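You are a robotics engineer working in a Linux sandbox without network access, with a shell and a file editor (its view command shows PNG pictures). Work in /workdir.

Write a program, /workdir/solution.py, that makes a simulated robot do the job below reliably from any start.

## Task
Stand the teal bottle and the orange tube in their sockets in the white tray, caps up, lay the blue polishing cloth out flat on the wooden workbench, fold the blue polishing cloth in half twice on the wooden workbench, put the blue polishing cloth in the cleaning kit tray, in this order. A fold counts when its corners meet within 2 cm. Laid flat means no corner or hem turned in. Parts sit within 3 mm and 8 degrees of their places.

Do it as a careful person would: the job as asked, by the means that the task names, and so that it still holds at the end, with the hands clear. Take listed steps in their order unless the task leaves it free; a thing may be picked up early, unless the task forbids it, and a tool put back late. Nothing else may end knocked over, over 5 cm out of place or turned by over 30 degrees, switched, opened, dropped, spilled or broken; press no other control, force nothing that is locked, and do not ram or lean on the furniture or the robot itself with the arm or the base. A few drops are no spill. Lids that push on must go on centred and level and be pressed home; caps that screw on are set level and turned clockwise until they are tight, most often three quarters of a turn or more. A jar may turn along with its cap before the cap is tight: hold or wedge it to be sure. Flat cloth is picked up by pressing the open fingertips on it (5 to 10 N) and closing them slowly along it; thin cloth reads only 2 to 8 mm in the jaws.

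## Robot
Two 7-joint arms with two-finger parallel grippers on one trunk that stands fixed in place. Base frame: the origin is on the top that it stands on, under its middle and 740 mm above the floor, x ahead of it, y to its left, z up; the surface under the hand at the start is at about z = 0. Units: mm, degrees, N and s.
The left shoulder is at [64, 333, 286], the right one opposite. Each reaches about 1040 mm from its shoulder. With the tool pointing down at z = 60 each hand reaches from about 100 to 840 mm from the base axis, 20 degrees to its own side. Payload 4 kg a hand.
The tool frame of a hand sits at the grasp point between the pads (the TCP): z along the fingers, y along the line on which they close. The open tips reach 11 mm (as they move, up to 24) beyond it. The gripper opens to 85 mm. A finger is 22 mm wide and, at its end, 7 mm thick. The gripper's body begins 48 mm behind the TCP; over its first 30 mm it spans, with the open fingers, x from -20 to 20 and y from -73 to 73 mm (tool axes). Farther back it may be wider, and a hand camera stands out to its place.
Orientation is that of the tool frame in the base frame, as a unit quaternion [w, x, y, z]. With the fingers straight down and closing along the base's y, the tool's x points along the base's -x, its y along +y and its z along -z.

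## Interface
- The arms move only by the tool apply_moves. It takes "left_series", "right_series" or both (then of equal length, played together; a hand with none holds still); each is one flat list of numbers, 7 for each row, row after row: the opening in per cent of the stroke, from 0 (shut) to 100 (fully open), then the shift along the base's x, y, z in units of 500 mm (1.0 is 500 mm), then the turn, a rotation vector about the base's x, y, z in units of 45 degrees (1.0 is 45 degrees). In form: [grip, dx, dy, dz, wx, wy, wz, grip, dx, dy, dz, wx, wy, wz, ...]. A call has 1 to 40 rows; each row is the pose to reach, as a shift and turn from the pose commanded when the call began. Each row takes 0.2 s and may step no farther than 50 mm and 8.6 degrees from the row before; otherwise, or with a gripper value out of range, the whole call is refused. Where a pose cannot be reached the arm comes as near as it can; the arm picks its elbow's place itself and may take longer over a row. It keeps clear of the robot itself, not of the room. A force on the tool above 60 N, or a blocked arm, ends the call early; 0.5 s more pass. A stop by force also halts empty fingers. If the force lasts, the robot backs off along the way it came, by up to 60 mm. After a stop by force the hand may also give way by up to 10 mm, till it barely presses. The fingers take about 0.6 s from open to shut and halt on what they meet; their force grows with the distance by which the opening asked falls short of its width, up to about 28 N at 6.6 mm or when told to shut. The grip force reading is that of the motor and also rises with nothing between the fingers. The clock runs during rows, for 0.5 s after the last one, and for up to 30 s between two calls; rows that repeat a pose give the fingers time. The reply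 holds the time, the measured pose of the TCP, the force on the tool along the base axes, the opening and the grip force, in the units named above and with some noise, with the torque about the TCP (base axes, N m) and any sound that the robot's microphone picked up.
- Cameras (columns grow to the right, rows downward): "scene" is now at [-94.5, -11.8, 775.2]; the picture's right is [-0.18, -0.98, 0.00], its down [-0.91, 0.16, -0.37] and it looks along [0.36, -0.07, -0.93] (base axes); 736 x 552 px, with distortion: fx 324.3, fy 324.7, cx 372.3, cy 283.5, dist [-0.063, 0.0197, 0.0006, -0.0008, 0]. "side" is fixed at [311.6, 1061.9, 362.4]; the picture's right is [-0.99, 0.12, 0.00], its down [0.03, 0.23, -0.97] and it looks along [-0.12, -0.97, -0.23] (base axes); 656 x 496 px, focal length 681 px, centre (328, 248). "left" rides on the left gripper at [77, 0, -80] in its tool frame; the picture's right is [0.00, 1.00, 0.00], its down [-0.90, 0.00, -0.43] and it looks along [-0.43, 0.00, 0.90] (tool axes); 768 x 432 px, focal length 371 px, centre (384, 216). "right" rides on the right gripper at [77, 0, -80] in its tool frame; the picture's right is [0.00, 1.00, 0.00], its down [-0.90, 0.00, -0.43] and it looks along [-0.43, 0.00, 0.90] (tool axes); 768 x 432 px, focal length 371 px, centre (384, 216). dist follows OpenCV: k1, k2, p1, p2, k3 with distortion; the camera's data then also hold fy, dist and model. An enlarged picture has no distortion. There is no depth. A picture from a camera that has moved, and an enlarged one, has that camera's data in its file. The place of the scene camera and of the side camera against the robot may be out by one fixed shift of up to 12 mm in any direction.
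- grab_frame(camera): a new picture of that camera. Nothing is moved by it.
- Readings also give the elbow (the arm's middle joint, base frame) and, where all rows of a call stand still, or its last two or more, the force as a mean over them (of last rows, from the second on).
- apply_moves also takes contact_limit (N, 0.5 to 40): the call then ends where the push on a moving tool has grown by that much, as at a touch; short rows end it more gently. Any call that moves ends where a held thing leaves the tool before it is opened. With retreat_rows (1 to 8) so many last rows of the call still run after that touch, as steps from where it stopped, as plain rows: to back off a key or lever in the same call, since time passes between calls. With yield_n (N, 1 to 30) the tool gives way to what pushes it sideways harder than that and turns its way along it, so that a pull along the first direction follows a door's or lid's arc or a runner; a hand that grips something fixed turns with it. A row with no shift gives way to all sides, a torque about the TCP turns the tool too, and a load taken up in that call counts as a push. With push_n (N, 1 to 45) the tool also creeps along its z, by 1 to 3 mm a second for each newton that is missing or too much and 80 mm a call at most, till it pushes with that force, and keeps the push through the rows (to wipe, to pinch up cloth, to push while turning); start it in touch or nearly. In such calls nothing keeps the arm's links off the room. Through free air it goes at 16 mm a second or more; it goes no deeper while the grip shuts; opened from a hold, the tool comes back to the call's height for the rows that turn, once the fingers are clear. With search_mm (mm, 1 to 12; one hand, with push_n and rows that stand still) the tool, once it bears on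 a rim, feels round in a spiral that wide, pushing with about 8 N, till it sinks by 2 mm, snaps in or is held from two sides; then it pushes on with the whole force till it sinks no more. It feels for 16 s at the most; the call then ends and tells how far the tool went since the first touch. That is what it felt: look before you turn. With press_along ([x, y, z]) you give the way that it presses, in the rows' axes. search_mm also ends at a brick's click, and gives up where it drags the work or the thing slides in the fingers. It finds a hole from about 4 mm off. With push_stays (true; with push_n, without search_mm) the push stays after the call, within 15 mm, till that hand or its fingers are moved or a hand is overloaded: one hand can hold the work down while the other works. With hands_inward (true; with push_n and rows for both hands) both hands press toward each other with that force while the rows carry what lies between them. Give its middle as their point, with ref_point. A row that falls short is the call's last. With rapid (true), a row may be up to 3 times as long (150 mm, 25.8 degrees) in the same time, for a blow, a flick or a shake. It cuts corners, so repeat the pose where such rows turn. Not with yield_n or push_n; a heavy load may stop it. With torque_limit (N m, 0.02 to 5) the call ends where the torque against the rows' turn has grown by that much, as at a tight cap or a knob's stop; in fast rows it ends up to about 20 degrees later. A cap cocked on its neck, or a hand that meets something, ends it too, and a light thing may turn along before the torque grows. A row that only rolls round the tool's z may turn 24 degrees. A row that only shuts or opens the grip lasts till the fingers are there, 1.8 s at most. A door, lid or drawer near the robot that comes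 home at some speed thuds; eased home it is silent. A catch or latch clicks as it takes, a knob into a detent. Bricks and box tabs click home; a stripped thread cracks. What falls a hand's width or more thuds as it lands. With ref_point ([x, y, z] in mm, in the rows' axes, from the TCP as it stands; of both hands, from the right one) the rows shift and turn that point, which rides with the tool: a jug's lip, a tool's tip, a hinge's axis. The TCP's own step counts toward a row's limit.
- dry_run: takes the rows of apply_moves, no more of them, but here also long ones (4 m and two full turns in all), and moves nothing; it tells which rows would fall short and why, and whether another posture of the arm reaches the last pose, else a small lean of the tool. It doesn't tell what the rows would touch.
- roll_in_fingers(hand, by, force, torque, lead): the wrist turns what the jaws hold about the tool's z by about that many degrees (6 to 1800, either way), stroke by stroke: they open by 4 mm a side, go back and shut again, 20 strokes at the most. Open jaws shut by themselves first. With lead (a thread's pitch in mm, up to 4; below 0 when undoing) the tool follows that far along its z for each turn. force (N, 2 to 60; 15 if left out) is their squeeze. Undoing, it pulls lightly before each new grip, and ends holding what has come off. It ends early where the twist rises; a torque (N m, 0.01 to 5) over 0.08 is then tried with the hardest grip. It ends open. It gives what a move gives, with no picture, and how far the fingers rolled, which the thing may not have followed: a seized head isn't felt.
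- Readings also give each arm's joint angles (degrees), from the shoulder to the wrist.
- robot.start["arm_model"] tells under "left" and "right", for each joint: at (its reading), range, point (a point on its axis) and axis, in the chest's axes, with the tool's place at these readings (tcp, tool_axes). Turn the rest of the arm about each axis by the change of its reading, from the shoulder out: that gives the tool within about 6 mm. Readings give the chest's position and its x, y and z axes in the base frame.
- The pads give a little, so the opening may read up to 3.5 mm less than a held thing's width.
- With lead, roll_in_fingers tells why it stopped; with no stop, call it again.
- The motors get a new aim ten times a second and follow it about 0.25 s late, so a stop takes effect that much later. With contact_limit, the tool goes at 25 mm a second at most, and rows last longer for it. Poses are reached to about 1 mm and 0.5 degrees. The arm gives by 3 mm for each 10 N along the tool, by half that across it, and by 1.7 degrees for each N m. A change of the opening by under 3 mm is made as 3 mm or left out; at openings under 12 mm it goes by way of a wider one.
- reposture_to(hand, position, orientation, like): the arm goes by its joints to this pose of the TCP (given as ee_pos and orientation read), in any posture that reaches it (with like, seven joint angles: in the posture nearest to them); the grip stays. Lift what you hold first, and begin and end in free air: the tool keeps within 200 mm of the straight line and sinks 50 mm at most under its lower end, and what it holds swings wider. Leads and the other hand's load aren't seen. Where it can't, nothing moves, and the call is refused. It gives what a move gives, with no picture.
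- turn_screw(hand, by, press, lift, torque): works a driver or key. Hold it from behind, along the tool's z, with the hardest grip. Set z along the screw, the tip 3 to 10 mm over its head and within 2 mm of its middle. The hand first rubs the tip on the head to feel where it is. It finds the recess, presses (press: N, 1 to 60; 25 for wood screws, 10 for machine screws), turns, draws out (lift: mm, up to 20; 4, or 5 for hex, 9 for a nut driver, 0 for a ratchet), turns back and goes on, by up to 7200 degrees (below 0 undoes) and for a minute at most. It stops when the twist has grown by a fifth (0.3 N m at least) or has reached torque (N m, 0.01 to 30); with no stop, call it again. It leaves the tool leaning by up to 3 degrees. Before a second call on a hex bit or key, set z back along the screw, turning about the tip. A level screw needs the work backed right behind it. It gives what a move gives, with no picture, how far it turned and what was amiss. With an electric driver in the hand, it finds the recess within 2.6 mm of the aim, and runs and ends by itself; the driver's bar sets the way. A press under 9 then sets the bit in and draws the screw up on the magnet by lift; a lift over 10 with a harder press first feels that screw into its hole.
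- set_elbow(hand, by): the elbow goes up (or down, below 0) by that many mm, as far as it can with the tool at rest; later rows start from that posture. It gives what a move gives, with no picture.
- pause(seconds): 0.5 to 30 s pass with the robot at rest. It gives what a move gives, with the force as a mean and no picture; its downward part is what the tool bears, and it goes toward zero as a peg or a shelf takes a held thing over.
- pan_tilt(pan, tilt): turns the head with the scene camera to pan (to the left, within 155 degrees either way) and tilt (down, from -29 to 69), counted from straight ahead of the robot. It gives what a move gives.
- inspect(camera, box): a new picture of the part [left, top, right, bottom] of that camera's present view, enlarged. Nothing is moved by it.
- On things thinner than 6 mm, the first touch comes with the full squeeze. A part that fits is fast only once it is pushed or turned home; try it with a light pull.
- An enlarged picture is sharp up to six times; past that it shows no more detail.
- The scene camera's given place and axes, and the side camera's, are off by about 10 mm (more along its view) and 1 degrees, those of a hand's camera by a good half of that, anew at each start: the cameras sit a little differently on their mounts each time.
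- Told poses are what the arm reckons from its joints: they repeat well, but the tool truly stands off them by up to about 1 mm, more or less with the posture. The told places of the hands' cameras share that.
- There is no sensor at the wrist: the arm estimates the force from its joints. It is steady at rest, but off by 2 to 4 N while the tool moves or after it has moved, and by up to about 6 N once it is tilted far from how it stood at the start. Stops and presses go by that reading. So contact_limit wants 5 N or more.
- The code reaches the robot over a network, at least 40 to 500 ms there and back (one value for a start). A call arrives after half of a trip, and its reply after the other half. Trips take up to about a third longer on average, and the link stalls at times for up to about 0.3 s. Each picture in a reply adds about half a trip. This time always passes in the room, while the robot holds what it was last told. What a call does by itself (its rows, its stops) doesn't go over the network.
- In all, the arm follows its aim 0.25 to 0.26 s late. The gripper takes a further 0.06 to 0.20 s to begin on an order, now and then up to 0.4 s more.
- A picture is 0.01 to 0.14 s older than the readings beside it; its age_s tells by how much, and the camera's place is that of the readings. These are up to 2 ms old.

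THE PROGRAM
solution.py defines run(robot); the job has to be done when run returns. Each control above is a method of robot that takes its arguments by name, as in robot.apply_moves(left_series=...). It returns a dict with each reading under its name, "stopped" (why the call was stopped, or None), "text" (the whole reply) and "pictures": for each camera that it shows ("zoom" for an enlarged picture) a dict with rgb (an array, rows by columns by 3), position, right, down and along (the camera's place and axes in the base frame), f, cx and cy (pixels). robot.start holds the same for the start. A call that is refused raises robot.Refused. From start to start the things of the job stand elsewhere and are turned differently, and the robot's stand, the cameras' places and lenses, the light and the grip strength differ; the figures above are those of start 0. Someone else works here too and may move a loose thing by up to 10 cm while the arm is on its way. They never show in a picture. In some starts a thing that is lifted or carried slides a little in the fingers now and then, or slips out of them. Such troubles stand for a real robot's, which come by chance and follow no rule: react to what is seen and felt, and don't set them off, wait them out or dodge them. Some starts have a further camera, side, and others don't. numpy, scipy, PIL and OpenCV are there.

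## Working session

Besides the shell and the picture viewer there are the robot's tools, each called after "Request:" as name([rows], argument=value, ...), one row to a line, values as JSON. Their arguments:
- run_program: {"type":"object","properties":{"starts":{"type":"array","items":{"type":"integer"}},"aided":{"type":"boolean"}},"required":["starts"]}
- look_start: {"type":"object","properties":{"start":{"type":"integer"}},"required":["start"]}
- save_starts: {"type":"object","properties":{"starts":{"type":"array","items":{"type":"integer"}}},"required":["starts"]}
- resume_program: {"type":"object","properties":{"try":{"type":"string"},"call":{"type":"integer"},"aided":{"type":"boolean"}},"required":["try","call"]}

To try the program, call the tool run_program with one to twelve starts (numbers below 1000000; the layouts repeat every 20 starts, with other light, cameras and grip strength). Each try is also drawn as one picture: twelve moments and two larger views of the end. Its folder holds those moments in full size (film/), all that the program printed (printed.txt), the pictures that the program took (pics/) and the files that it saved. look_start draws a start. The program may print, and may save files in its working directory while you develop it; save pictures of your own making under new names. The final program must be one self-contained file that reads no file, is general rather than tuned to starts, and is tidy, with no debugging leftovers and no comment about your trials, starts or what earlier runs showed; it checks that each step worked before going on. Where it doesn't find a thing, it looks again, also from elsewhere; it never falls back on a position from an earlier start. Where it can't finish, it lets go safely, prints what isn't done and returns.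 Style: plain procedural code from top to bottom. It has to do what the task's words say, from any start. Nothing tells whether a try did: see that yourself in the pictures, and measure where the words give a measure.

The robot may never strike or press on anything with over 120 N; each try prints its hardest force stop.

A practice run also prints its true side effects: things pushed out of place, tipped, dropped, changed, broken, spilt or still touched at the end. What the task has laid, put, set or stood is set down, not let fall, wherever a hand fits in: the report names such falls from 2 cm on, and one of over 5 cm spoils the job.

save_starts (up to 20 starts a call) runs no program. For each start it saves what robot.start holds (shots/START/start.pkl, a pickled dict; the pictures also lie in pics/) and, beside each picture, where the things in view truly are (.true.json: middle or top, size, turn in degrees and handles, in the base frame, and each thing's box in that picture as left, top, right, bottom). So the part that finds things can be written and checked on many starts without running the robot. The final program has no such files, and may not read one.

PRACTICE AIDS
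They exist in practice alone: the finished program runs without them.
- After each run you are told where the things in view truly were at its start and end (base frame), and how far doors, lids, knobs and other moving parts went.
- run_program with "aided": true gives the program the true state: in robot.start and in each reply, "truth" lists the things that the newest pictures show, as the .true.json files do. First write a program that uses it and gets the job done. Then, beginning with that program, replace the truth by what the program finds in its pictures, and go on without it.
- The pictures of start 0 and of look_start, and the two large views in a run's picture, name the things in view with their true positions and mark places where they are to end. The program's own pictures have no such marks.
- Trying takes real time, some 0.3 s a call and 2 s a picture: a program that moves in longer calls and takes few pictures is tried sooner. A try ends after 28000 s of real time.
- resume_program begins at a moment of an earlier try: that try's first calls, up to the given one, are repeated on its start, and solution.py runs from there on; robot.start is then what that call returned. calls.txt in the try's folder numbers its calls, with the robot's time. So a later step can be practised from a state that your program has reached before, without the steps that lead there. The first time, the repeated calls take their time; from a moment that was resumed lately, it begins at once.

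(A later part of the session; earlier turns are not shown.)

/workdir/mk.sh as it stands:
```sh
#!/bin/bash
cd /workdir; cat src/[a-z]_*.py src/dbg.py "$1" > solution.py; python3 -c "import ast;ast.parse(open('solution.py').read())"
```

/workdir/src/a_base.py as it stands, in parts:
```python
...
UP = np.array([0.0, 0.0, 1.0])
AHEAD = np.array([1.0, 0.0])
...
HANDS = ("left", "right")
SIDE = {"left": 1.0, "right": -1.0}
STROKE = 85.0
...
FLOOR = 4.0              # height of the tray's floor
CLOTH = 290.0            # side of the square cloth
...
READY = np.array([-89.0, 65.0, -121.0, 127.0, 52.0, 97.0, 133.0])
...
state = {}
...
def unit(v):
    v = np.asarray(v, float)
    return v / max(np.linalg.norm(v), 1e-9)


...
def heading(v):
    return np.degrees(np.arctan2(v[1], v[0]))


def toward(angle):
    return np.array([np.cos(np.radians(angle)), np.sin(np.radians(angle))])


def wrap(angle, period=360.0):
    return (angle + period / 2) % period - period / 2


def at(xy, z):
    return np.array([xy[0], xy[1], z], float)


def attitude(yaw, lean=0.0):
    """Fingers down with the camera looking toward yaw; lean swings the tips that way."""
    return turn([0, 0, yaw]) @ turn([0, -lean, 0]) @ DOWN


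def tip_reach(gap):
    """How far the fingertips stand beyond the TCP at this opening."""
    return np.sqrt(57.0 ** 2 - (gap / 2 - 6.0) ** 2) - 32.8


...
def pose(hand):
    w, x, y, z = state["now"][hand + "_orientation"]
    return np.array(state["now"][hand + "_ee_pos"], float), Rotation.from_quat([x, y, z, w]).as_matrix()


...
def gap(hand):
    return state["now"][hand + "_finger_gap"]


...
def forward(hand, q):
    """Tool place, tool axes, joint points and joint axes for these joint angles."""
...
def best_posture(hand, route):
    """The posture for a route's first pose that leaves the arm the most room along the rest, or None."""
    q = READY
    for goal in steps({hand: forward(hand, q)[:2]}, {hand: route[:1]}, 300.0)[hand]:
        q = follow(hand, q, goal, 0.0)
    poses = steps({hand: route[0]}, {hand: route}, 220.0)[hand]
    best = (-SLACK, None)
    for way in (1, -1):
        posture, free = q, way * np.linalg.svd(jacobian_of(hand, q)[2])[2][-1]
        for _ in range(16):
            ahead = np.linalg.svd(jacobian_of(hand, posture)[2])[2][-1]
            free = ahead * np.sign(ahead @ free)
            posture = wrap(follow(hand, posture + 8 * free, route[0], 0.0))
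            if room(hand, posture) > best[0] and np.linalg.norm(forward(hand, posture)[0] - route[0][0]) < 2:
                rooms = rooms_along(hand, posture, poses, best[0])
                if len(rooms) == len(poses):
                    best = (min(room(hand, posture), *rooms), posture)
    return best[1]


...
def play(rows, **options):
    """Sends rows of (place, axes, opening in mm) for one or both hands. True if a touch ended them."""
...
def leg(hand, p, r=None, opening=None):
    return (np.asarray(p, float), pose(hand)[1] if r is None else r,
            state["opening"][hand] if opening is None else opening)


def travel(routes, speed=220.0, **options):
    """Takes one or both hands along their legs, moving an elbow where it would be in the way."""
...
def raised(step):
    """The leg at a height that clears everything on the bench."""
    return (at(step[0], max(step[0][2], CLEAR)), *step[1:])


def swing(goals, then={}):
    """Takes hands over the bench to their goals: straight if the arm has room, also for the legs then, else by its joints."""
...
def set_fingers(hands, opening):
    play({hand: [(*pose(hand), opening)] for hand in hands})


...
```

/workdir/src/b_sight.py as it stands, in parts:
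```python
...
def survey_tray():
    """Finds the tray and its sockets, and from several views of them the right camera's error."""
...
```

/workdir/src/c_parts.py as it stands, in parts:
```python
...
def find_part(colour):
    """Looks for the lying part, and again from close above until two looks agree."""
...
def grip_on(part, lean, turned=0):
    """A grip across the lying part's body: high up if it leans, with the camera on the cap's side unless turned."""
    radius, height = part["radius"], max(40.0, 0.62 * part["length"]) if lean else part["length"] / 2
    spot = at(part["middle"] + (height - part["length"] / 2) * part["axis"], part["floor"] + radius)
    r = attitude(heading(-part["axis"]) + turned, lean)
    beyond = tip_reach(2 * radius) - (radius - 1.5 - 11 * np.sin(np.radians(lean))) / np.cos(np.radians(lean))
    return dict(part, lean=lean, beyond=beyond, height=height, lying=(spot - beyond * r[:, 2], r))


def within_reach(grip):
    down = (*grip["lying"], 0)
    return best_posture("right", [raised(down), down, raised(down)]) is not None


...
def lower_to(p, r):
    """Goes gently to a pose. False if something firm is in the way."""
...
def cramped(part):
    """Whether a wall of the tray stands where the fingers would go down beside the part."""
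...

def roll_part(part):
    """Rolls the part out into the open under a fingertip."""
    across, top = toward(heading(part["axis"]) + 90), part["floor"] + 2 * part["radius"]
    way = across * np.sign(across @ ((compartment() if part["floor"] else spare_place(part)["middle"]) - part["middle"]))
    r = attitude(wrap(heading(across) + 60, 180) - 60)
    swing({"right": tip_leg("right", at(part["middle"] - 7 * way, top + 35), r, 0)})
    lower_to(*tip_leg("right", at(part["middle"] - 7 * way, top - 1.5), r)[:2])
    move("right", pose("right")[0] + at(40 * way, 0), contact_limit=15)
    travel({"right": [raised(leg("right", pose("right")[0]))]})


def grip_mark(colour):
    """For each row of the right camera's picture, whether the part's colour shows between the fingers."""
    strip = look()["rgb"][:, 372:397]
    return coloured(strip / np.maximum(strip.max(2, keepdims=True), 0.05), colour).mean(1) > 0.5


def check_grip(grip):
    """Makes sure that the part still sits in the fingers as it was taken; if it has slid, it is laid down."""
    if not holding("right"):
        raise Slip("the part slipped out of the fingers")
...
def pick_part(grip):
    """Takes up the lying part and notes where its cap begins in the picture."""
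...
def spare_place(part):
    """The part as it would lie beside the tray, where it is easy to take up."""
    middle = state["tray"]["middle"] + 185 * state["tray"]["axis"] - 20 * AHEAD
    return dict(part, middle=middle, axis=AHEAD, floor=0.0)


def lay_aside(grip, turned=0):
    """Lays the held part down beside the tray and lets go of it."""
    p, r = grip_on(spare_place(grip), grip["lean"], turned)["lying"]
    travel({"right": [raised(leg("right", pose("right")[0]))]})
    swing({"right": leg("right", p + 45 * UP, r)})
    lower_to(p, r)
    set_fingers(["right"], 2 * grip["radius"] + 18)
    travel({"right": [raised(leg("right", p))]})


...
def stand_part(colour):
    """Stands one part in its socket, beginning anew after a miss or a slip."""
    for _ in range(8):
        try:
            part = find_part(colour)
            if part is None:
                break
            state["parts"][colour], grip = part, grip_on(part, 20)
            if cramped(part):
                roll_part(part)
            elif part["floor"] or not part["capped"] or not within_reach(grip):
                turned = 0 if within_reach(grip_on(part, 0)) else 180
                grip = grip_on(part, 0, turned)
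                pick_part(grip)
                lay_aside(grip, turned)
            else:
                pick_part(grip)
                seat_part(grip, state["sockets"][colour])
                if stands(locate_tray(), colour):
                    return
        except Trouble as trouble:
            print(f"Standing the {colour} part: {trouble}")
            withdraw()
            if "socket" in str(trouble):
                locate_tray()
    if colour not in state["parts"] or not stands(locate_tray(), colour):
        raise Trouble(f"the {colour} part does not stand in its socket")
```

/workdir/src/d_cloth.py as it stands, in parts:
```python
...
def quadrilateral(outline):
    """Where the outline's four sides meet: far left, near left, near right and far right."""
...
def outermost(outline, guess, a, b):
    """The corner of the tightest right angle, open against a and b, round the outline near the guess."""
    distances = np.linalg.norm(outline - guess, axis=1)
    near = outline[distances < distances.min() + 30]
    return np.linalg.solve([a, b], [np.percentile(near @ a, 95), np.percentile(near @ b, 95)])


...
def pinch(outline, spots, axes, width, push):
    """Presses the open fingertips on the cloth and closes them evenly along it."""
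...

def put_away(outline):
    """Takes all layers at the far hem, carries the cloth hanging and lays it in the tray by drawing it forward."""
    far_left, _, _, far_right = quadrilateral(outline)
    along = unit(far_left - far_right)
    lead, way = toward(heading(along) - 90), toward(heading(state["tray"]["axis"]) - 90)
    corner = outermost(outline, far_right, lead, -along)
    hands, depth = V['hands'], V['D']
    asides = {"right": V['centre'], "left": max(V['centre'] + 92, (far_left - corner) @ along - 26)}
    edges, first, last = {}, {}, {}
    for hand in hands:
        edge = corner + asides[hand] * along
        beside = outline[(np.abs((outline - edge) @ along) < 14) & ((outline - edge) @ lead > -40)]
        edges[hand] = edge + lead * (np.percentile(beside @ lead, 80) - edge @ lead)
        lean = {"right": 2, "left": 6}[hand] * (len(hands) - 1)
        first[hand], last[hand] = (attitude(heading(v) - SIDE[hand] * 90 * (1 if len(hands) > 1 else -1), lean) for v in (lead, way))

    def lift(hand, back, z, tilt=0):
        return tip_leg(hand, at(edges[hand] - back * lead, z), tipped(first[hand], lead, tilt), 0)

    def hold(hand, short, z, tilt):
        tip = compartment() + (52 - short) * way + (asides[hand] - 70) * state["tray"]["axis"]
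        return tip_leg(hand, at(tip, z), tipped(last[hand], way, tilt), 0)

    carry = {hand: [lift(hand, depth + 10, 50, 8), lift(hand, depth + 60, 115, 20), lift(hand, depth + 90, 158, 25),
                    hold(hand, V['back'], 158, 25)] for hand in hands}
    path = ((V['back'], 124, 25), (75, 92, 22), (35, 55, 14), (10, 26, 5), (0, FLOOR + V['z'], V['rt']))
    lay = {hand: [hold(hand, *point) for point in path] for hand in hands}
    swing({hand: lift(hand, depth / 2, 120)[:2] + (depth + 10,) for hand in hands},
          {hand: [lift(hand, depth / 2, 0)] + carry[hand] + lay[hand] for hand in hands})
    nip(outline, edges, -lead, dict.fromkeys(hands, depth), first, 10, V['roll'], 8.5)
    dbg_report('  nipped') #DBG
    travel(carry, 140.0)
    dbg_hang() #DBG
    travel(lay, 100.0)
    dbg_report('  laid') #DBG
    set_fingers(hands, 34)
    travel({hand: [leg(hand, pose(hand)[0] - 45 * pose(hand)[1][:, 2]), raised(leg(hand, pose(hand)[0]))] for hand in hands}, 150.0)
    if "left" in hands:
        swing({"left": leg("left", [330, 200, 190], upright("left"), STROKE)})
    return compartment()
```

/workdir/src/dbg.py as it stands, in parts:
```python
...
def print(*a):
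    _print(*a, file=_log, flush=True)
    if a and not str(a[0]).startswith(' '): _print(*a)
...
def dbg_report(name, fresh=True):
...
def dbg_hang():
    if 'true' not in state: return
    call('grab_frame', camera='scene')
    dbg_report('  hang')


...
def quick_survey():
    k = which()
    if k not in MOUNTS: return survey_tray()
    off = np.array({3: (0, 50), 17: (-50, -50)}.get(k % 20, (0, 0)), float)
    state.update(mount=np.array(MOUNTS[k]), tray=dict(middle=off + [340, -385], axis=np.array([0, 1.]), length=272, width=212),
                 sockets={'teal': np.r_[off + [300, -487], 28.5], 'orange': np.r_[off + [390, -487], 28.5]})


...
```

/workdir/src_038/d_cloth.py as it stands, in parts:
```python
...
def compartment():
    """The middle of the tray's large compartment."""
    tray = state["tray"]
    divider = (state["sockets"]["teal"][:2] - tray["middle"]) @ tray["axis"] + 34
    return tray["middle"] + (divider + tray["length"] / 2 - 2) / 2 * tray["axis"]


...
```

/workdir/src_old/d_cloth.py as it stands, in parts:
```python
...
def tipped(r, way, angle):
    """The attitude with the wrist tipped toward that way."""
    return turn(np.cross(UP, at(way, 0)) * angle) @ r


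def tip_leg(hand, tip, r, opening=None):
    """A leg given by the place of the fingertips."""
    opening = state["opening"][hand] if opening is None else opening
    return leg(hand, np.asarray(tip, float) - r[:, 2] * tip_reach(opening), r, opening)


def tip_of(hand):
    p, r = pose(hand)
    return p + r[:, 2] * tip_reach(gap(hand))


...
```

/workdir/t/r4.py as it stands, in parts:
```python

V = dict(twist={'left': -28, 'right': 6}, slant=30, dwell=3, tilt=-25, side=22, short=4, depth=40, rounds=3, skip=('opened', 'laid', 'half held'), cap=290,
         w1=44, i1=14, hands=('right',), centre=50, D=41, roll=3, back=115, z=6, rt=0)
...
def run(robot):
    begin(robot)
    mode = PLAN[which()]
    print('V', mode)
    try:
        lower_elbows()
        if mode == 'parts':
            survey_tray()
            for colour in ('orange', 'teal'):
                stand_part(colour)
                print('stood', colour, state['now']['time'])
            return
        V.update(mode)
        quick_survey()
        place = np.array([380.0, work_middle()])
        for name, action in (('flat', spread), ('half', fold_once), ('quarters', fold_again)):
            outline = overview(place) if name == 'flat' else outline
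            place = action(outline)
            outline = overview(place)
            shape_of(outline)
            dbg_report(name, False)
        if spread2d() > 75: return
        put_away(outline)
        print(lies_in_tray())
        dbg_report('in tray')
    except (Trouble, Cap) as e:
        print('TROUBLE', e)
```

```bash
cd /workdir && cut -c1-190 runs/040_start55/log.txt | grep -v "TRUTH\|ring \|elbow" | sed -n '12,110p' | grep -v "^chest\|^head" | awk 'BEGIN{p=""} /PART/{ if($0==last[$2]) next; last[$2]=$0 } {print}'; cat t/fake7.py
```

```text
  t32 r p[ 329 -420  245] g85.3 F[2 0 0] el548 
  t33 r p[ 328 -420  245] g85.3 F[2 1 0] el547 
  PART teal m [464.0, -209.0, 16.0] -90.0 90
  PART orange [330.0, -205.0, 9.0] 0.0 89
  t34 r p[ 414 -398  157] g85.3 F[ 0  2 -1] el480 
  t38 r p[ 374 -599  168] g85.3 F[1 0 4] el463 
  t42 r p[ 388 -543  112] g85.3 F[0 0 2] el421 
  t45 r p[ 388 -543  176] g85.3 F[-2 -1 -2] el460 
  reposture -80 67 -103 110 61 89 30 got -80 64 -101 110 59 86 33
  t50 r p[ 385 -505  175] g85.3 F[1 0 1] el475 
  t51 r p[ 385 -505  168] g85.3 F[ 2 -1  1] el472 
  t55 r p[ 348 -545  282] g85.3 F[1 0 0] el436 
  mount [  4.11  -5.99 -11.23  -0.02   0.05  -0.6 ] [[300.1, -486.6, 28.4], [389.9, -486.6, 28.2]] 0.47
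  reposture -33 58 -107 106 44 97 99 got -33 57 -106 106 44 96 100
  t60 r p[ 347 -225  245] g85.3 F[1 0 0] el519 
  t61 r p[ 347 -225  245] g85.3 F[1 0 0] el519 
  t62 r p[ 362 -212  155] g85.3 F[0 1 3] el431 
  part {'colour': 'orange', 'middle': array([ 329.38922119, -212.16099548]), 'axis': array([0.00011438, 0.99999999]), 'radius': 9.20001220703125, 'length': 50.399993896484375, 'floor': 0.0, 
  reposture -6 62 -96 113 56 104 -17 got -7 59 -93 113 55 100 -14
  t70 r p[ 330 -191  175] g85.3 F[0 0 0] el509 
  t71 r p[ 329 -190   60] g36.5 F[1 0 2] el437 
  there [[0.85, 0.9], [0.0, 0.0]]
  t73 r p[ 330 -191   28] g36.5 F[ 2 -1  3] el414 
  t74 r p[ 330 -190   29] g18.8 F[1 0 3] el413 
  t76 r p[ 330 -191  175] g18.8 F[1 0 2] el511 
  PART orange [330.0, -206.0, 155.0] -1.0 87
  mark 313 314 0.6666666666666666 0.0
  reposture -93 73 -63 90 -2 79 113 got -93 74 -63 90 -2 79 113
  t84 r p[ 385 -505  175] g18.8 F[-2  1  0] el411 
  t85 r p[ 385 -505  176] g18.8 F[0 0 2] el409 
  t86 r p[ 385 -505   86] g18.8 F[-2 -4  2] el350 
  PART orange [390.0, -486.0, 71.0] -19.0 3
  mark 313 318 0.5555555555555556 0.0
  t88 r p[ 385 -505   76] g18.8 F[-2 -1  2] el341 stopped in row 1 (right hand): the force on the tool changed by as much as was asked; the commanded pose now lies on the row's line, as far 
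  t90 r p[ 385 -505   76] g18.8 F[-2 -2  3] el342 stopped in row 1 (right hand): the force on the tool changed by as much as was asked; the commanded pose now lies on the row's line, as far 
  t92 r p[ 385 -505   76] g18.8 F[-2  0  1] el342 stopped in row 1 (right hand): the force on the tool changed by as much as was asked; the commanded pose now lies on the row's line, as far 
  t100 r p[ 388 -504   51] g18.8 F[-1 -1  4] el325 stopped in row 2 (right hand): it sank and bears again, or is held from two sides; the commanded pose is now the measured one
searched  went since the first touch: [3.1, 1.3, -24.9]
stopped in row 2 (right hand): it sank and bears again, or is held from two sides; the commanded pose is now the measured one
left [3.1 0.8 0.3]
  t101 r p[ 388 -504   51] g36.5 F[ 0 -2  3] el325 
  t103 r p[ 377 -545  175] g36.5 F[-1 -1  0] el409 
  reposture -76 54 -108 111 43 98 137 got -75 54 -108 112 44 98 137
  t106 r p[ 307 -444  245] g36.5 F[ 0 -1  0] el538 
  t107 r p[ 307 -445  245] g85.3 F[0 1 0] el536 
  PART orange [393.0, -484.0, 36.0] -19.0 0
  tray [ 341.4 -382.6] 0.0 269 209
stands orange [0.21 1.  ]
stood orange 107.3
  reposture -33 58 -107 106 44 97 99 got -33 57 -106 106 44 96 100
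  t110 r p[ 347 -224  246] g85.3 F[ 2 -2  1] el522 
  t111 r p[ 348 -225  244] g85.3 F[0 0 0] el521 
  t113 r p[ 486 -210  155] g85.3 F[-1  0  1] el436 
  part {'colour': 'teal', 'middle': array([ 450.74005127, -208.44819641]), 'axis': array([ 0.99998863, -0.00476837]), 'radius': 15.600006103515625, 'length': 85.199951171875, 'floor': 0.0, '
  t114 r p[ 486 -209  175] g85.3 F[ 1  2 -1] el453 
  reposture -21 64 -83 81 46 98 -59 got -21 61 -78 81 43 95 -56
  t124 r p[ 465 -208  175] g85.3 F[1 0 0] el496 
  t126 r p[ 464 -208   72] g49.3 F[4 1 0] el440 
  there [[0.9, 0.9], [0.0, 0.0]]
  t128 r p[ 466 -209   28] g49.3 F[0 2 1] el412 
  t129 r p[ 466 -209   28] g31.6 F[0 2 0] el412 
  t131 r p[ 466 -209  175] g31.6 F[-1  0  0] el493 
  PART teal m [463.0, -209.0, 164.0] -90.0 90
  mark 294 294 1.0 0.0
  reposture -106 74 -67 99 4 80 112 got -94 58 -87 125 39 45 49
  t137 r p[ 375 -410  150] g0.0 F[0 1 0] el512 stopped (right hand): the held thing left the tool; the commanded pose is now the measured one
import sys,os,glob,json,cv2; sys.path.insert(0,'/workdir/t')
from fake import *
k=int(sys.argv[1]); off=np.array({3:(0,50),17:(-50,-50)}.get(k%20,(0,0)),float); st=G['state']
f=Fake(k,[[[296,162,13],[296,162,13],[296,162,13],[296,162,13]]]*2)
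def poly(P):
    P=np.array(P,float); return np.vstack([np.linspace(P[i],P[(i+1)%len(P)],int(np.linalg.norm(P[i]-P[(i+1)%len(P)])),endpoint=False) for i in range(len(P))])
def sq(x0,x1,y0,y1): return poly([[x1,y1],[x0,y1],[x0,y0],[x1,y0]])
def survey():
    st['tray']=dict(middle=off+[340,-385],axis=np.array([0,1.]),length=272,width=212); st['sockets']={'teal':np.r_[off+[299.5,-487],27.5],'orange':np.r_[off+[389.3,-487],27.5]}
    G['view_from'](np.r_[off+[345,-487],0],-115,-5,250)
G["quick_survey"]=G["survey_tray"]=survey; G['unmoved']=lambda *a:True
def wall(v): st['wall']=738+off[0]
G['see_wall']=wall
crumple=poly(np.array([[431,176],[385,154],[300,170],[290,120],[340,-20],[385,-76],[440,-28],[470,90]])+off)
stage=[0]
for i,n in enumerate(('spread','fold_once','fold_again','put_away')):
    def wrapd(fn=G[n],i=i,n=n):
        def g(o):
            t=f.t; r=fn(o); stage[0]=i+1; st.update(crease=r[0]-60 if i==1 else st.get('crease',0)); print('==',n,round(f.t-t)); return r
        return g
    G[n]=wrapd()
def see(v,z=2):
    y=G['work_middle'](); x=st.get('crease',350)
    return [crumple,sq(280,570,y-140,y+150),sq(x-5,x+122,y-140,y+150),sq(x-5,x+128,y-145,y),sq(270,410,-425,-285)+off][stage[0]]
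G['see_cloth']=see
_be=G['best_elbow']
def be(h,q,poses):
    r=_be(h,q,poses)
    if len(sys.argv)>2 and (r[0] or r[1]<len(poses)):
        for g in poses:
            q=G['follow'](h,q,g)
            if G['room'](h,q)<0: print('     binds',h,np.round(q),np.round(G['forward'](h,q)[2][[3,5]]).tolist()); break
    return r
G['best_elbow']=be
if len(sys.argv)>2: G['print']=print
if 'spread2d' in G: G['spread2d']=lambda:25
G['run'](f)
print('END',round(f.t),f.worst,'rep',open('log.txt').read().count('reposture'),'elbows',open('log.txt').read().count('elbow'),'troubles',open('log.txt').read().count('Working'))
```

```bash
cd /workdir && cp -r src src_040 && python3 - <<'E'
import re
s=open('src/c_parts.py').read()
s=s.replace('''    beyond = tip_reach(2 * radius) - (radius - 1.5 - 11 * np.sin(np.radians(lean))) / np.cos(np.radians(lean))
    return dict(part, lean=lean, beyond=beyond, height=height, lying=(spot - beyond * r[:, 2], r))


def within_reach(grip):
    down = (*grip["lying"], 0)
    return best_posture("right", [raised(down), down, raised(down)]) is not None
''','''    beyond = tip_reach(2 * radius) - (radius - 1.5 - 11 * np.sin(np.radians(abs(lean)))) / np.cos(np.radians(lean))
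    return dict(part, lean=lean, turned=turned, beyond=beyond, height=height, lying=(spot - beyond * r[:, 2], r))


def within_reach(p, r):
    down = (p, r, 0)
    return best_posture("right", [raised(down), down, raised(down)]) is not None


def any_grip(part):
    """A grip on the lying part that the arm can reach, or None."""
    grips = (grip_on(part, lean, turned) for lean in (0, 20, -20) for turned in (0, 180))
    return next((grip for grip in grips if within_reach(*grip["lying"])), None)
''')
a=s.index('def roll_part'); b=s.index('def grip_mark')
s=s[:a]+'''def roll_part(part):
    """Rolls the part out toward the open under a fingertip."""
    across, top = toward(heading(part["axis"]) + 90), part["floor"] + 2 * part["radius"]
    goal = compartment() + 35 * AHEAD if part["floor"] else spare_place(part)["middle"]
    way = across * np.sign(across @ (goal - part["middle"]))
    outward = unit(part["middle"] - forward("right", READY)[2][1, :2])
    for tilt in (0, 10, 20, 30):
        r = tipped(attitude(wrap(heading(across) + 60, 180) - 60), outward, tilt)
        touch = tip_leg("right", at(part["middle"] - 8 * way, top + 3 + tilt / 5), r, 0)
        if within_reach(*touch[:2]):
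            break
    swing({"right": leg("right", touch[0] + 35 * UP, r, 0)}, {"right": [touch]})
    lower_to(*touch[:2])
    p = pose("right")[0]
    play({"right": [(p + at(ahead * way, 0), r, 0) for ahead in (0, 0, 0, 0, 6, 12, 18, 24, 30, 35, 35)]},
         push_n=5, press_along=[0, 0, -1])
    travel({"right": [raised(leg("right", pose("right")[0]))]})


'''+s[b:]
s=s.replace('''def lay_aside(grip, turned=0):
    """Lays the held part down beside the tray and lets go of it."""
    p, r = grip_on(spare_place(grip), grip["lean"], turned)["lying"]
''','''def lay_aside(grip):
    """Lays the held part down beside the tray and lets go of it."""
    p, r = grip_on(spare_place(grip), grip["lean"], grip["turned"])["lying"]
    if not within_reach(p, r):
        p, r = grip_on(dict(spare_place(grip), axis=grip["axis"]), grip["lean"], grip["turned"])["lying"]
''')
s=s.replace('''    for _ in range(8):
        try:
            part = find_part(colour)''','''    for _ in range(16):
        try:
            part = find_part(colour)''')
s=s.replace('''            if cramped(part):
                roll_part(part)
            elif part["floor"] or not part["capped"] or not within_reach(grip):
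                turned = 0 if within_reach(grip_on(part, 0)) else 180
                grip = grip_on(part, 0, turned)
                pick_part(grip)
                lay_aside(grip, turned)
''','''            ready = part["capped"] and not part["floor"] and within_reach(*grip["lying"])
            grip = grip if ready else any_grip(part)
            if grip is None or cramped(part):
                roll_part(part)
            elif not ready:
                pick_part(grip)
                lay_aside(grip)
''')
open('src/c_parts.py','w').write(s)

s=open('src/d_cloth.py').read()
a=s.index('def put_away')
s=s[:a]+'''def put_away(outline):
    """Pinches up all layers along the last crease, carries the cloth hanging and lays it in the tray."""
    far_left, near_left, _, _ = quadrilateral(outline)
    out = unit(far_left - near_left)
    lead, way = toward(heading(out) + 90), state["tray"]["axis"]
    far, near = outermost(outline, far_left, lead, out), outermost(outline, near_left, lead, -out)
    apart, width = max(98.0, (far - near) @ out - 48), V['w']
    spots, first, last = {}, {}, {}
    for hand in HANDS:
        spot = (far + near) / 2 - SIDE[hand] * apart / 2 * out
        beside = outline[(np.abs((outline - spot) @ out) < 14) & ((outline - spot) @ lead > -40)]
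        spots[hand] = spot + lead * (np.median(beside @ lead) - spot @ lead - width / 2 - V['rim'])
        first[hand], last[hand] = (attitude(heading(v) - 180 + SIDE[hand] * 90, 4) for v in (lead, way))
    tail = CLOTH / 2 - width - V['rim'] + 5

    def lift(hand, back, z, tilt):
        return tip_leg(hand, at(spots[hand] - back * lead, z), tipped(first[hand], lead, tilt), 0)

    def hold(hand, along, z, tilt):
        tip = compartment() + (tail - 75 + along) * way + SIDE[hand] * apart / 2 * toward(heading(way) + 90)
        return tip_leg(hand, at(tip, FLOOR + z), tipped(last[hand], way, tilt), 0)

    tilt = V['lt']
    carry = {hand: [lift(hand, 8, 35, 6), lift(hand, 45, tail + 10, tilt), lift(hand, 70, tail + 55, tilt),
                    hold(hand, V['back'], tail + 55, tilt)] for hand in HANDS}
    path = ((V['back'], tail + 8, tilt), (V['back'] + 22, tail - 16, tilt), (-18, 34, 16), (-5, 14, 8), (0, 6, V['rt']))
    lay = {hand: [hold(hand, *point) for point in path] for hand in HANDS}
    swing({"right": leg("right", at(spots["right"] - 110 * lead, 170), attitude(-150), width),
           "left": leg("left", at(spots["left"] + 120 * lead - 25 * out, 150), attitude(10), width)})
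    pinch(outline, spots, first, width, V['push'])
    print('held', [gap(hand) for hand in HANDS]) #DBG
    dbg_report('  pinched') #DBG
    travel(carry, 130.0)
    dbg_hang() #DBG
    travel(lay, 80.0)
    dbg_report('  laid') #DBG
    if V['spread']:
        play({hand: [tip_leg(hand, tip_of(hand) + at(opening / 2 * way, 0), pose(hand)[1], opening)
                     for opening in np.r_[0, 0, 0, np.linspace(10, V['spread'], 7)]] for hand in HANDS}, push_n=4)
    else:
        set_fingers(HANDS, 36)
    travel({hand: [leg(hand, pose(hand)[0] + 50 * UP), leg(hand, at(pose(hand)[0][:2] + 40 * way, 150))] for hand in HANDS}, 150.0)
    travel({"left": [leg("left", [300, 100, 170], attitude(20), STROKE)]})
    return compartment()


'''
open('src/d_cloth.py','w').write(s)
s=open('src/dbg.py').read()
E
python3 - <<'E'
s=open('/workdir/t/r4.py').read()
a=s.index('V = dict'); b=s.index('B = (')
s=s[:a]+'''V = dict(twist={'left': -28, 'right': 6}, slant=48, dwell=3, tilt=-25, side=22, short=4, depth=40, rounds=3, skip=('opened', 'laid', 'half held'), cap=290,
         w1=44, i1=14, w=62, rim=8, lt=22, back=-52, rt=3, push=11, spread=0)
'''+s[b:]
s=s.replace("            survey_tray()\n","            V['cap'] = 330\n            quick_survey()\n")
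open('/workdir/t/r5.py','w').write(s)
E
python3 t/plan.py t/r5.py "{41:dict(spread=50),43:{},57:dict(spread=50)}"; cd /tmp; for k in 41 43 57; do timeout 300 python3 /workdir/t/fake7.py $k 2>&1 | tail -6; done; cat /workdir/t/fake.py | head -90
```

```text
[41, 43, 57]
== put_away 28
reach 73
shape [140. 140. 140. 140.] 0 wall 738
True
in tray x 0 0 0 0 y 0 0 0 0 z 13 13 13 13 = 0 / 0 t156
END 157 (1.9, 'left', 85) rep 5 elbows 11 troubles 0
== put_away 26
reach 73
shape [140. 140. 140. 140.] 0 wall 738
True
in tray x 0 0 0 0 y 0 0 0 0 z 13 13 13 13 = 0 / 0 t154
END 154 (0.8, 'left', 86) rep 5 elbows 10 troubles 0
== put_away 31
reach 73
shape [140. 140. 140. 140.] 0 wall 688
True
in tray x 0 0 0 0 y 0 0 0 0 z 13 13 13 13 = 0 / 0 t159
END 159 (1.5, 'right', 99) rep 5 elbows 12 troubles 0
"""kinematics-only stand-in robot: checks postures of solution.py offline"""
import sys,pickle,numpy as np
from scipy.spatial.transform import Rotation
import os
_src=open('/workdir/solution.py').read()
for _a,_b in eval(os.environ.get('SUBS','[]')): assert _a in _src,_a; _src=_src.replace(_a,_b)
G={}; exec(_src,G)
class Fake:
    class Refused(Exception): pass
    def __init__(s,k,truths):
        s.start=pickle.load(open(f'/workdir/shots/{k}/start.pkl','rb')); s.now=dict(s.start); s.truths=truths; s.t=0
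    def setq(s,h,q):
        p,r,P,A=G['forward'](h,q); x,y,z,w=Rotation.from_matrix(r).as_quat()
        s.now.update({h+'_joint angles':q,h+'_ee_pos':p,h+'_orientation':[w,x,y,z],h+'_elbow':P[3]})
    def rep(s,dt): s.t+=dt; s.now['time']=s.t; s.now['stopped']=None; s.now['text']=''; return dict(s.now)
    def apply_moves(s,**kw):
        for h in G['HANDS']:
            if h+'_series' in kw:
                rows=np.array(kw[h+'_series']).reshape(-1,7); p,r=G['pose'](h); q=G['joints'](h)
                last=np.zeros(7)
                for x in rows:
                    assert np.linalg.norm(x[1:4]-last[1:4])*500<=50 and np.linalg.norm(G['turn_between'](G['turn'](last[4:]*45),G['turn'](x[4:]*45)))<=8.6,'step'
                    last=x; q=G['follow'](h,q,(p+x[1:4]*500,G['turn'](x[4:]*45)@r))
                    if s.t>20: s.worst=min(getattr(s,'worst',(99,)),(round(G['room'](h,q),1),h,round(s.t)))
                s.setq(h,q); s.now[h+'_finger_gap']=max(2.3,rows[-1,0]*.85)
        return s.rep(len(rows)*.2+.8)
    def set_elbow(s,hand,by): s.setq(hand,G['swung'](hand,G['joints'](hand),by)); return s.rep(2)
    def reposture_to(s,hand,like,**k): s.setq(hand,np.array(like)); return s.rep(4)
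    def inspect(s,**k): return {}
    def pause(s,seconds): return s.rep(seconds)
    def grab_frame(s,camera):
        c=s.truths[0] if camera!='scene' or len(s.truths)==1 else s.truths.pop(0)
        return {'pictures':{camera:s.start['pictures'][camera]},'truth':[{'name':'blue polishing cloth','own_corners':c,'lies_open':0,'top_z':0}]}
if __name__=='__main__':
    G['run'](Fake(int(sys.argv[1]) if len(sys.argv)>1 else 0,[[[296,162,13],[351,89,1],[385,-76,1],[431,176,1]],[[260,170,0],[260,-130,0],[560,-130,0],[560,170,0]],[[490,170,0],[490,-130,0],[490,-130,0],[490,170,0]]]))
```

```bash
cd /workdir && for k in 42 57; do sed -n '/^flat/,/^half/p' runs/040_start$k/log.txt | grep -v PART | cut -c1-200; done; grep -c missed runs/040_start*/log.txt runs/039_start*/log.txt | grep -v ":0"; grep -h "^pinched" runs/039_start*/log.txt; ls runs/040_start42/pics runs/040_start57/pics | grep "right.png" | tr '\n' ' '
```

```text
flat 298 204 5 283 -89 6 565 -109 9 569 174 2 sides 273 293 283 283 open 0.96 top 15.0
  near 298 203 282 -90
  t83 l p[442 177  81] g44.8 F[1 1 0] el519 r p[427 -84  82] g44.3 F[-2 -1  0] el497 
  TRUTH [[298, 204, 5], [283, -89, 6], [565, -109, 9], [569, 174, 2]] open 0.96 top 15.0
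  unmoved 0.005
  t85 l p[441 177  29] g44.8 F[1 1 1] el491 r p[428 -85  28] g44.3 F[-2  0  1] el469 
  t93 l p[442 176  25] g2.4 F[1 0 8] el492 r p[428 -84  25] g1.9 F[-2  0  9] el469 
  TRUTH [[316, 200, 5], [322, -95, 6], [534, -117, 6], [564, 172, 1]] open 0.82 top 20.0
pinched far-near L -4 (121 126) R 0 (105 106)
  elbow left -50 11 11
  elbow right -50 11 11
  t100 l p[559 166 164] g1.9 F[0 1 0] el529 r p[559 -96 162] g1.9 F[-2  0  1] el499 
  elbow left -50 15 15
  t105 l p[342 167  31] g1.9 F[1 0 1] el455 r p[342 -97  31] g1.9 F[0 0 2] el474 
  t107 l p[342 167  31] g30.0 F[1 0 1] el456 r p[342 -96  31] g30.0 F[0 0 2] el474 
  t108 l p[329 167 110] g30.0 F[1 0 1] el450 r p[330 -97 110] g30.0 F[-1  0  0] el465 
  t111 r p[ 418 -100  284] g85.3 F[-2  1 -2] el405 l p[330 370 180] g85.3 F[1 0 0] el349 
  TRUTH [[475, 173, 1], [451, -119, 1], [467, -120, 5], [476, 172, 1]] open 0.5 top 22.0
shape [292. 145. 293. 146.] 15 wall 742
half L 1 -1 0 R 16 -1 4 at 475 173 451 -119
flat 297 189 2 284 -102 7 567 -122 1 571 163 2 sides 275 291 284 285 open 0.97 top 15.0
  near 299 185 284 -106
  t72 l p[443 159  82] g44.3 F[ 0  2 -2] el523 r p[ 428 -101   82] g44.3 F[ 0  1 -1] el497 
  TRUTH [[297, 189, 2], [284, -102, 7], [567, -122, 1], [571, 163, 2]] open 0.97 top 15.0
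  unmoved 0.015
  t74 l p[443 160  29] g44.3 F[1 1 0] el493 r p[ 429 -102   28] g44.1 F[ 0 -1  0] el465 
  t83 l p[443 160  26] g7.6 F[ 0  0 10] el492 r p[ 430 -100   25] g2.7 F[0 1 8] el465 
  TRUTH [[315, 186, 2], [318, -108, 7], [553, -128, 1], [566, 164, 1]] open 0.85 top 18.0
pinched far-near L -5 (122 128) R 11 (123 111)
  elbow left -50 11 11
  elbow right -50 11 11
  t88 l p[560 151 162] g2.1 F[ 0  0 -1] el528 r p[ 559 -112  162] g2.1 F[-1  0  0] el496 
  elbow left -50 15 15
  t93 l p[342 151  31] g2.3 F[2 1 1] el461 r p[ 341 -111   31] g2.1 F[1 1 0] el471 
  t95 l p[342 151  31] g30.4 F[2 1 0] el459 r p[ 342 -111   31] g30.0 F[1 1 0] el471 
  t96 l p[329 151 110] g30.4 F[ 1  2 -2] el453 r p[ 329 -111  110] g30.0 F[ 0  2 -1] el481 
  t99 r p[ 418 -116  284] g85.3 F[1 2 0] el411 l p[330 370 180] g85.3 F[ 0  0 -2] el348 
  TRUTH [[474, 163, 1], [447, -129, 1], [471, -135, 1], [474, 156, 1]] open 0.5 top 17.0
shape [296. 143. 290. 148.] 10 wall 694
half L 0 -7 0 R 24 -6 0 at 474 163 447 -129
pinched far-near L -3 (123 127) R 0 (126 127)
pinched far-near L -2 (123 126) R -2 (125 127)
pinched far-near L -3 (124 127) R 0 (128 128)
pinched far-near L -1 (124 126) R -5 (120 126)
pinched far-near L -6 (117 123) R 0 (127 127)
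pinched far-near L -1 (124 126) R -5 (120 125)
pinched far-near L -1 (124 126) R -4 (123 128)
pinched far-near L -6 (121 128) R 19 (122 102)
pinched far-near L -7 (119 127) R -3 (124 127)
pinched far-near L -2 (122 125) R -4 (120 125)
pinched far-near L 0 (125 125) R 0 (127 126)
pinched far-near L -3 (120 123) R -5 (122 128)
000_right.png 016_right.png 019_right.png 039_right.png 042_right.png 046_right.png 058_right.png 062_right.png 066_right.png 082_right.png 000_right.png 016_right.png 018_right.png 037_right.png 039_right.png 044_right.png 056_right.png 061_right.png 069_right.png 085_right.png 
```

```bash
cd /workdir && python3 mont.py v/a.png 3 600 runs/040_start42/pics/039_right.png runs/040_start42/pics/042_right.png runs/040_start42/pics/046_right.png runs/040_start57/pics/037_right.png runs/040_start57/pics/039_right.png runs/040_start57/pics/044_right.png runs/040_start41/pics/037_right.png runs/040_start41/pics/039_right.png runs/040_start41/pics/044_right.png; ls v/a.png; cat mont.py
```

```text
v/a.png
import sys,cv2,numpy as np
out=sys.argv[1]; cols=int(sys.argv[2]); w=int(sys.argv[3]); fs=sys.argv[4:]
ims=[]
for f in fs:
    im=cv2.imread(f); h=int(im.shape[0]*w/im.shape[1]); im=cv2.resize(im,(w,h),interpolation=cv2.INTER_AREA)
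    p=f.split('/'); cv2.putText(im,(p[1].split('_')[-1]+' ' if len(p)>2 else '')+p[-1][:-4],(3,14),0,0.45,(0,0,255),1); ims.append(im)
H=max(i.shape[0] for i in ims)
ims=[np.pad(i,((0,H-i.shape[0]),(0,0),(0,0))) for i in ims]
while len(ims)%cols: ims.append(np.zeros_like(ims[0]))
cv2.imwrite(out,np.vstack([np.hstack(ims[i:i+cols]) for i in range(0,len(ims),cols)]))
```

View /workdir/v/a.png

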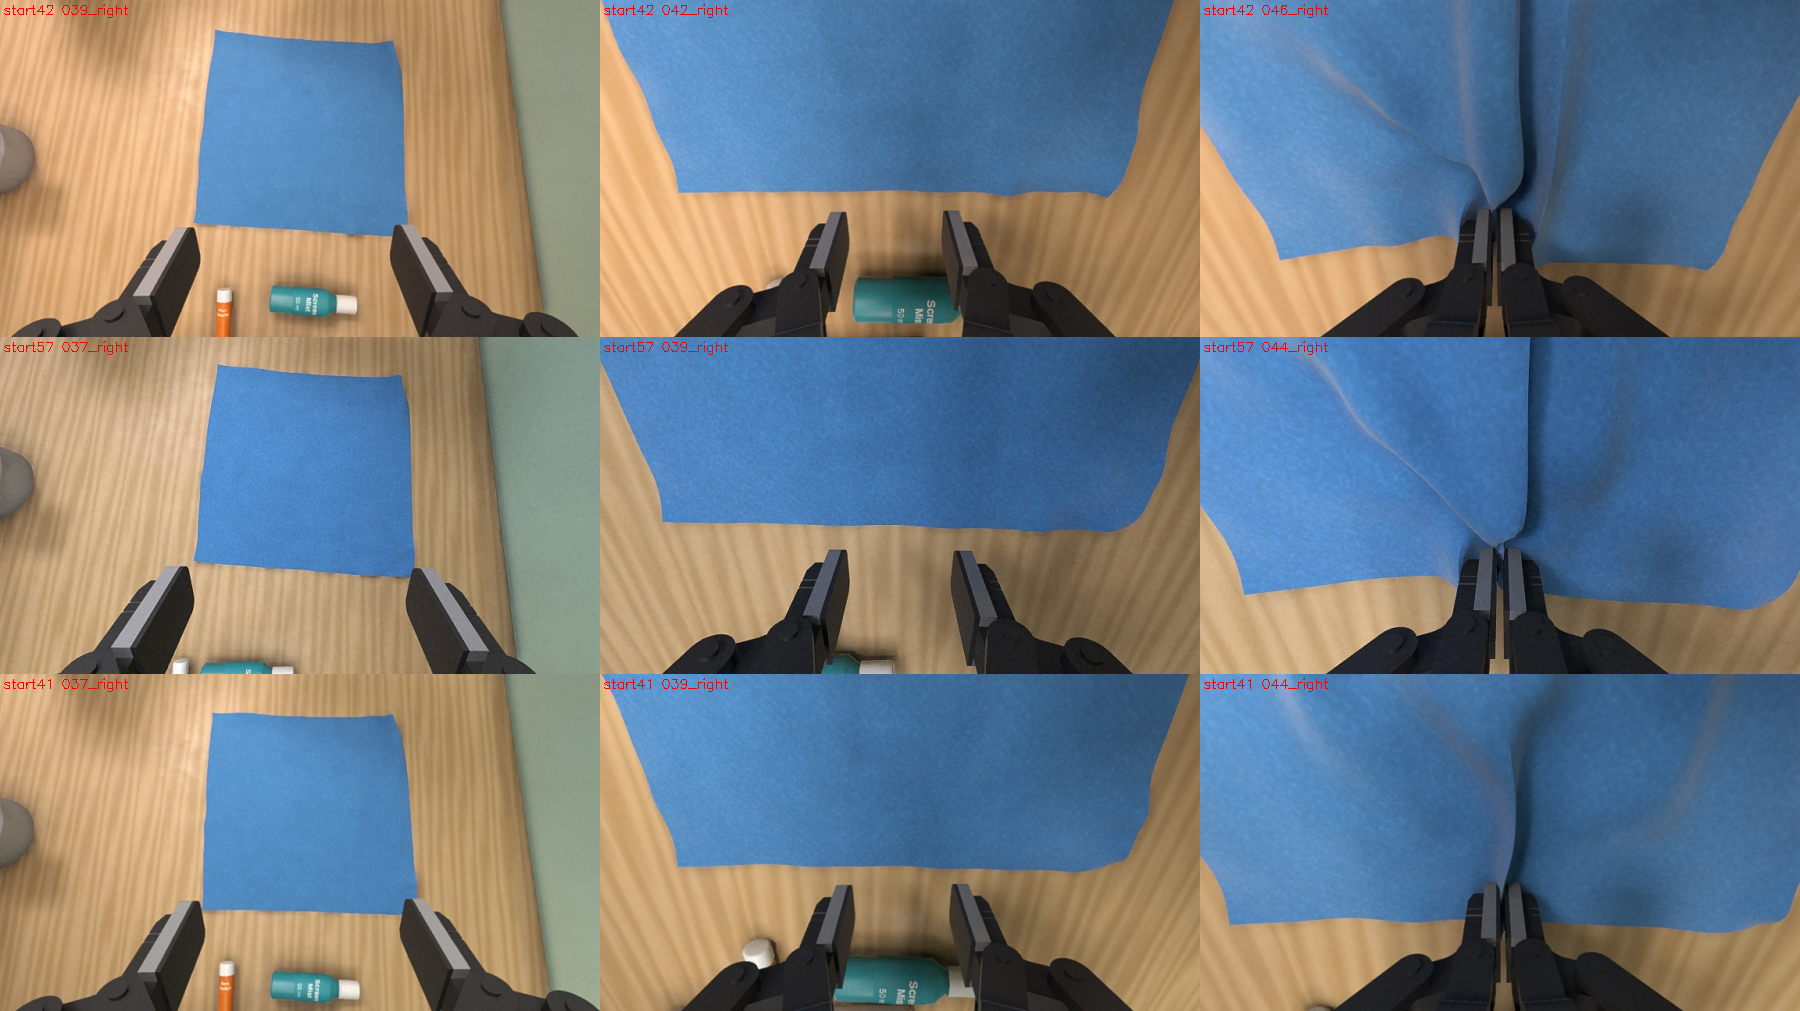

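```bash
cd /workdir && cat > t/f1tab.py <<'E'
import sys,glob,re,numpy as np
for d in sorted(sum((glob.glob(f'/workdir/runs/{r}_start*') for r in sys.argv[1:]),[])):
    L=open(d+'/log.txt').read().splitlines()
    i=[n for n,l in enumerate(L) if l.startswith('pinched far')]
    if not i: continue
    i=i[0]; T=[np.array(eval(l[8:l.index(' open')]),float) for l in L[:i] if 'TRUTH' in l][-2:]
    tr=[l for l in L[:i] if re.match(r'  t\d+ l p',l)][-2:]
    def P(l): return [np.array(x.split(),float) for x in re.findall(r'p\[([^\]]*)\]',l)]
    t=[int(re.match(r'  t(\d+)',l)[1]) for l in tr]; g=re.findall(r'g([\d.]+)',tr[1]); F=re.findall(r'F\[([^\]]*)\]',tr[1])
    l,r=P(tr[0]); C=T[0][:,:2]; out=''
    for p,a,b,s in ((l,0,3,-1),(r,1,2,1)):
        u=(C[b]-C[a])/np.linalg.norm(C[b]-C[a]); n=s*np.array([-u[1],u[0]])
        out+=' | near %.0f far %.0f in %.0f drag %s'%((p[:2]-C[a])@u,(C[b]-p[:2])@u,(p[:2]-C[a])@n,np.round([T[1][a,0]-C[a,0],C[b,0]-T[1][b,0]]).astype(int))
    half=[x for x in L[i:] if x.startswith('half L')]
    print(d[-11:],out,'dt',t[1]-t[0],g,half[0][4:half[0].index('at')] if half else '')
E
python3 t/f1tab.py 039 040
```

```text
039_start41  | near 145 far 132 in 9 drag [16  8] | near 143 far 143 in 11 drag [17 15] dt 3 ['1.9', '1.9']  L -6 -12 1 R 1 -4 0 
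039_start42  | near 145 far 133 in 12 drag [18  9] | near 145 far 140 in 11 drag [18 12] dt 5 ['1.9', '1.9']  L 2 -15 0 R -1 -13 0 
039_start43  | near 145 far 132 in 14 drag [16  9] | near 143 far 141 in 9 drag [16 10] dt 9 ['8.0', '2.0']  L -2 -10 1 R 0 -8 0 
039_start45  | near 145 far 130 in 14 drag [18  5] | near 144 far 139 in 10 drag [19 16] dt 8 ['2.4', '2.8']  L 2 -18 0 R -9 -15 0 
039_start46  | near 148 far 127 in 12 drag [23 10] | near 147 far 134 in 10 drag [20  5] dt 8 ['1.9', '1.9']  L -2 -14 1 R -1 -11 0 
039_start48  | near 148 far 132 in 13 drag [21  8] | near 145 far 139 in 9 drag [20 17] dt 8 ['2.0', '4.3']  L 3 -15 0 R -3 -11 2 
039_start49  | near 145 far 132 in 14 drag [18  7] | near 144 far 138 in 13 drag [17 13] dt 3 ['2.0', '2.0']  L 2 -14 0 R -4 -12 0 
039_start50  | near 147 far 123 in 14 drag [17  1] | near 144 far 138 in 12 drag [43 13] dt 4 ['2.0', '2.0']  L -5 -2 1 R 20 -2 0 
039_start51  | near 149 far 131 in 16 drag [21 11] | near 144 far 137 in 8 drag [17 12] dt 3 ['1.9', '1.9']  L 2 -18 0 R -4 -12 0 
039_start52  | near 143 far 131 in 13 drag [17  8] | near 145 far 136 in 12 drag [21 13] dt 8 ['6.8', '3.3']  L 2 -12 -6 R -7 -10 0 
039_start56  | near 142 far 132 in 14 drag [17  5] | near 144 far 144 in 10 drag [18 15] dt 3 ['2.0', '2.0']  L 2 -13 0 R 1 -10 0 
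039_start57  | near 147 far 128 in 15 drag [22  8] | near 144 far 137 in 11 drag [17 12] dt 8 ['2.3', '2.7']  L 4 -14 0 R 3 -11 5 
040_start41  | near 144 far 132 in 12 drag [16  6] | near 142 far 146 in 11 drag [16 16] dt 3 ['1.9', '1.9']  L -6 -8 1 R 1 -2 0 
040_start42  | near 145 far 128 in 11 drag [18  5] | near 144 far 138 in 14 drag [39 31] dt 8 ['2.4', '1.9']  L 1 -1 0 R 16 -1 4 
040_start43  | near 145 far 134 in 14 drag [16  9] | near 142 far 137 in 9 drag [18  9] dt 8 ['2.4', '2.8']  L 1 -14 0 R -4 -11 0 
040_start45  | near 146 far 137 in 14 drag [25 13] | near 144 far 142 in 10 drag [17 13] dt 4 ['2.4', '2.0']  L 3 -10 1 R -1 -9 0 
040_start46  | near 148 far 126 in 13 drag [20  4] | near 145 far 140 in 7 drag [18 14] dt 4 ['2.4', '1.9']  L -1 -10 1 R -2 -4 0 
040_start48  | near 146 far 128 in 14 drag [21  4] | near 144 far 141 in 7 drag [19 17] dt 4 ['2.3', '3.6']  L -1 -9 1 R 10 0 0 
040_start49  | near 147 far 125 in 14 drag [18  3] | near 145 far 140 in 8 drag [18 16] dt 4 ['2.0', '2.0']  L -7 -11 1 R -5 -6 0 
040_start52  | near 150 far 124 in 16 drag [18  5] | near 144 far 141 in 11 drag [18 14] dt 8 ['6.8', '2.4']  L -3 -9 1 R -4 -7 0 
040_start56  | near 144 far 129 in 11 drag [17  2] | near 142 far 140 in 14 drag [15 14] dt 4 ['2.0', '2.0']  L -6 -11 1 R -4 -8 7 
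040_start57  | near 148 far 127 in 15 drag [18  5] | near 145 far 139 in 10 drag [34 14] dt 9 ['7.6', '2.7']  L 0 -7 0 R 24 -6 0 
```

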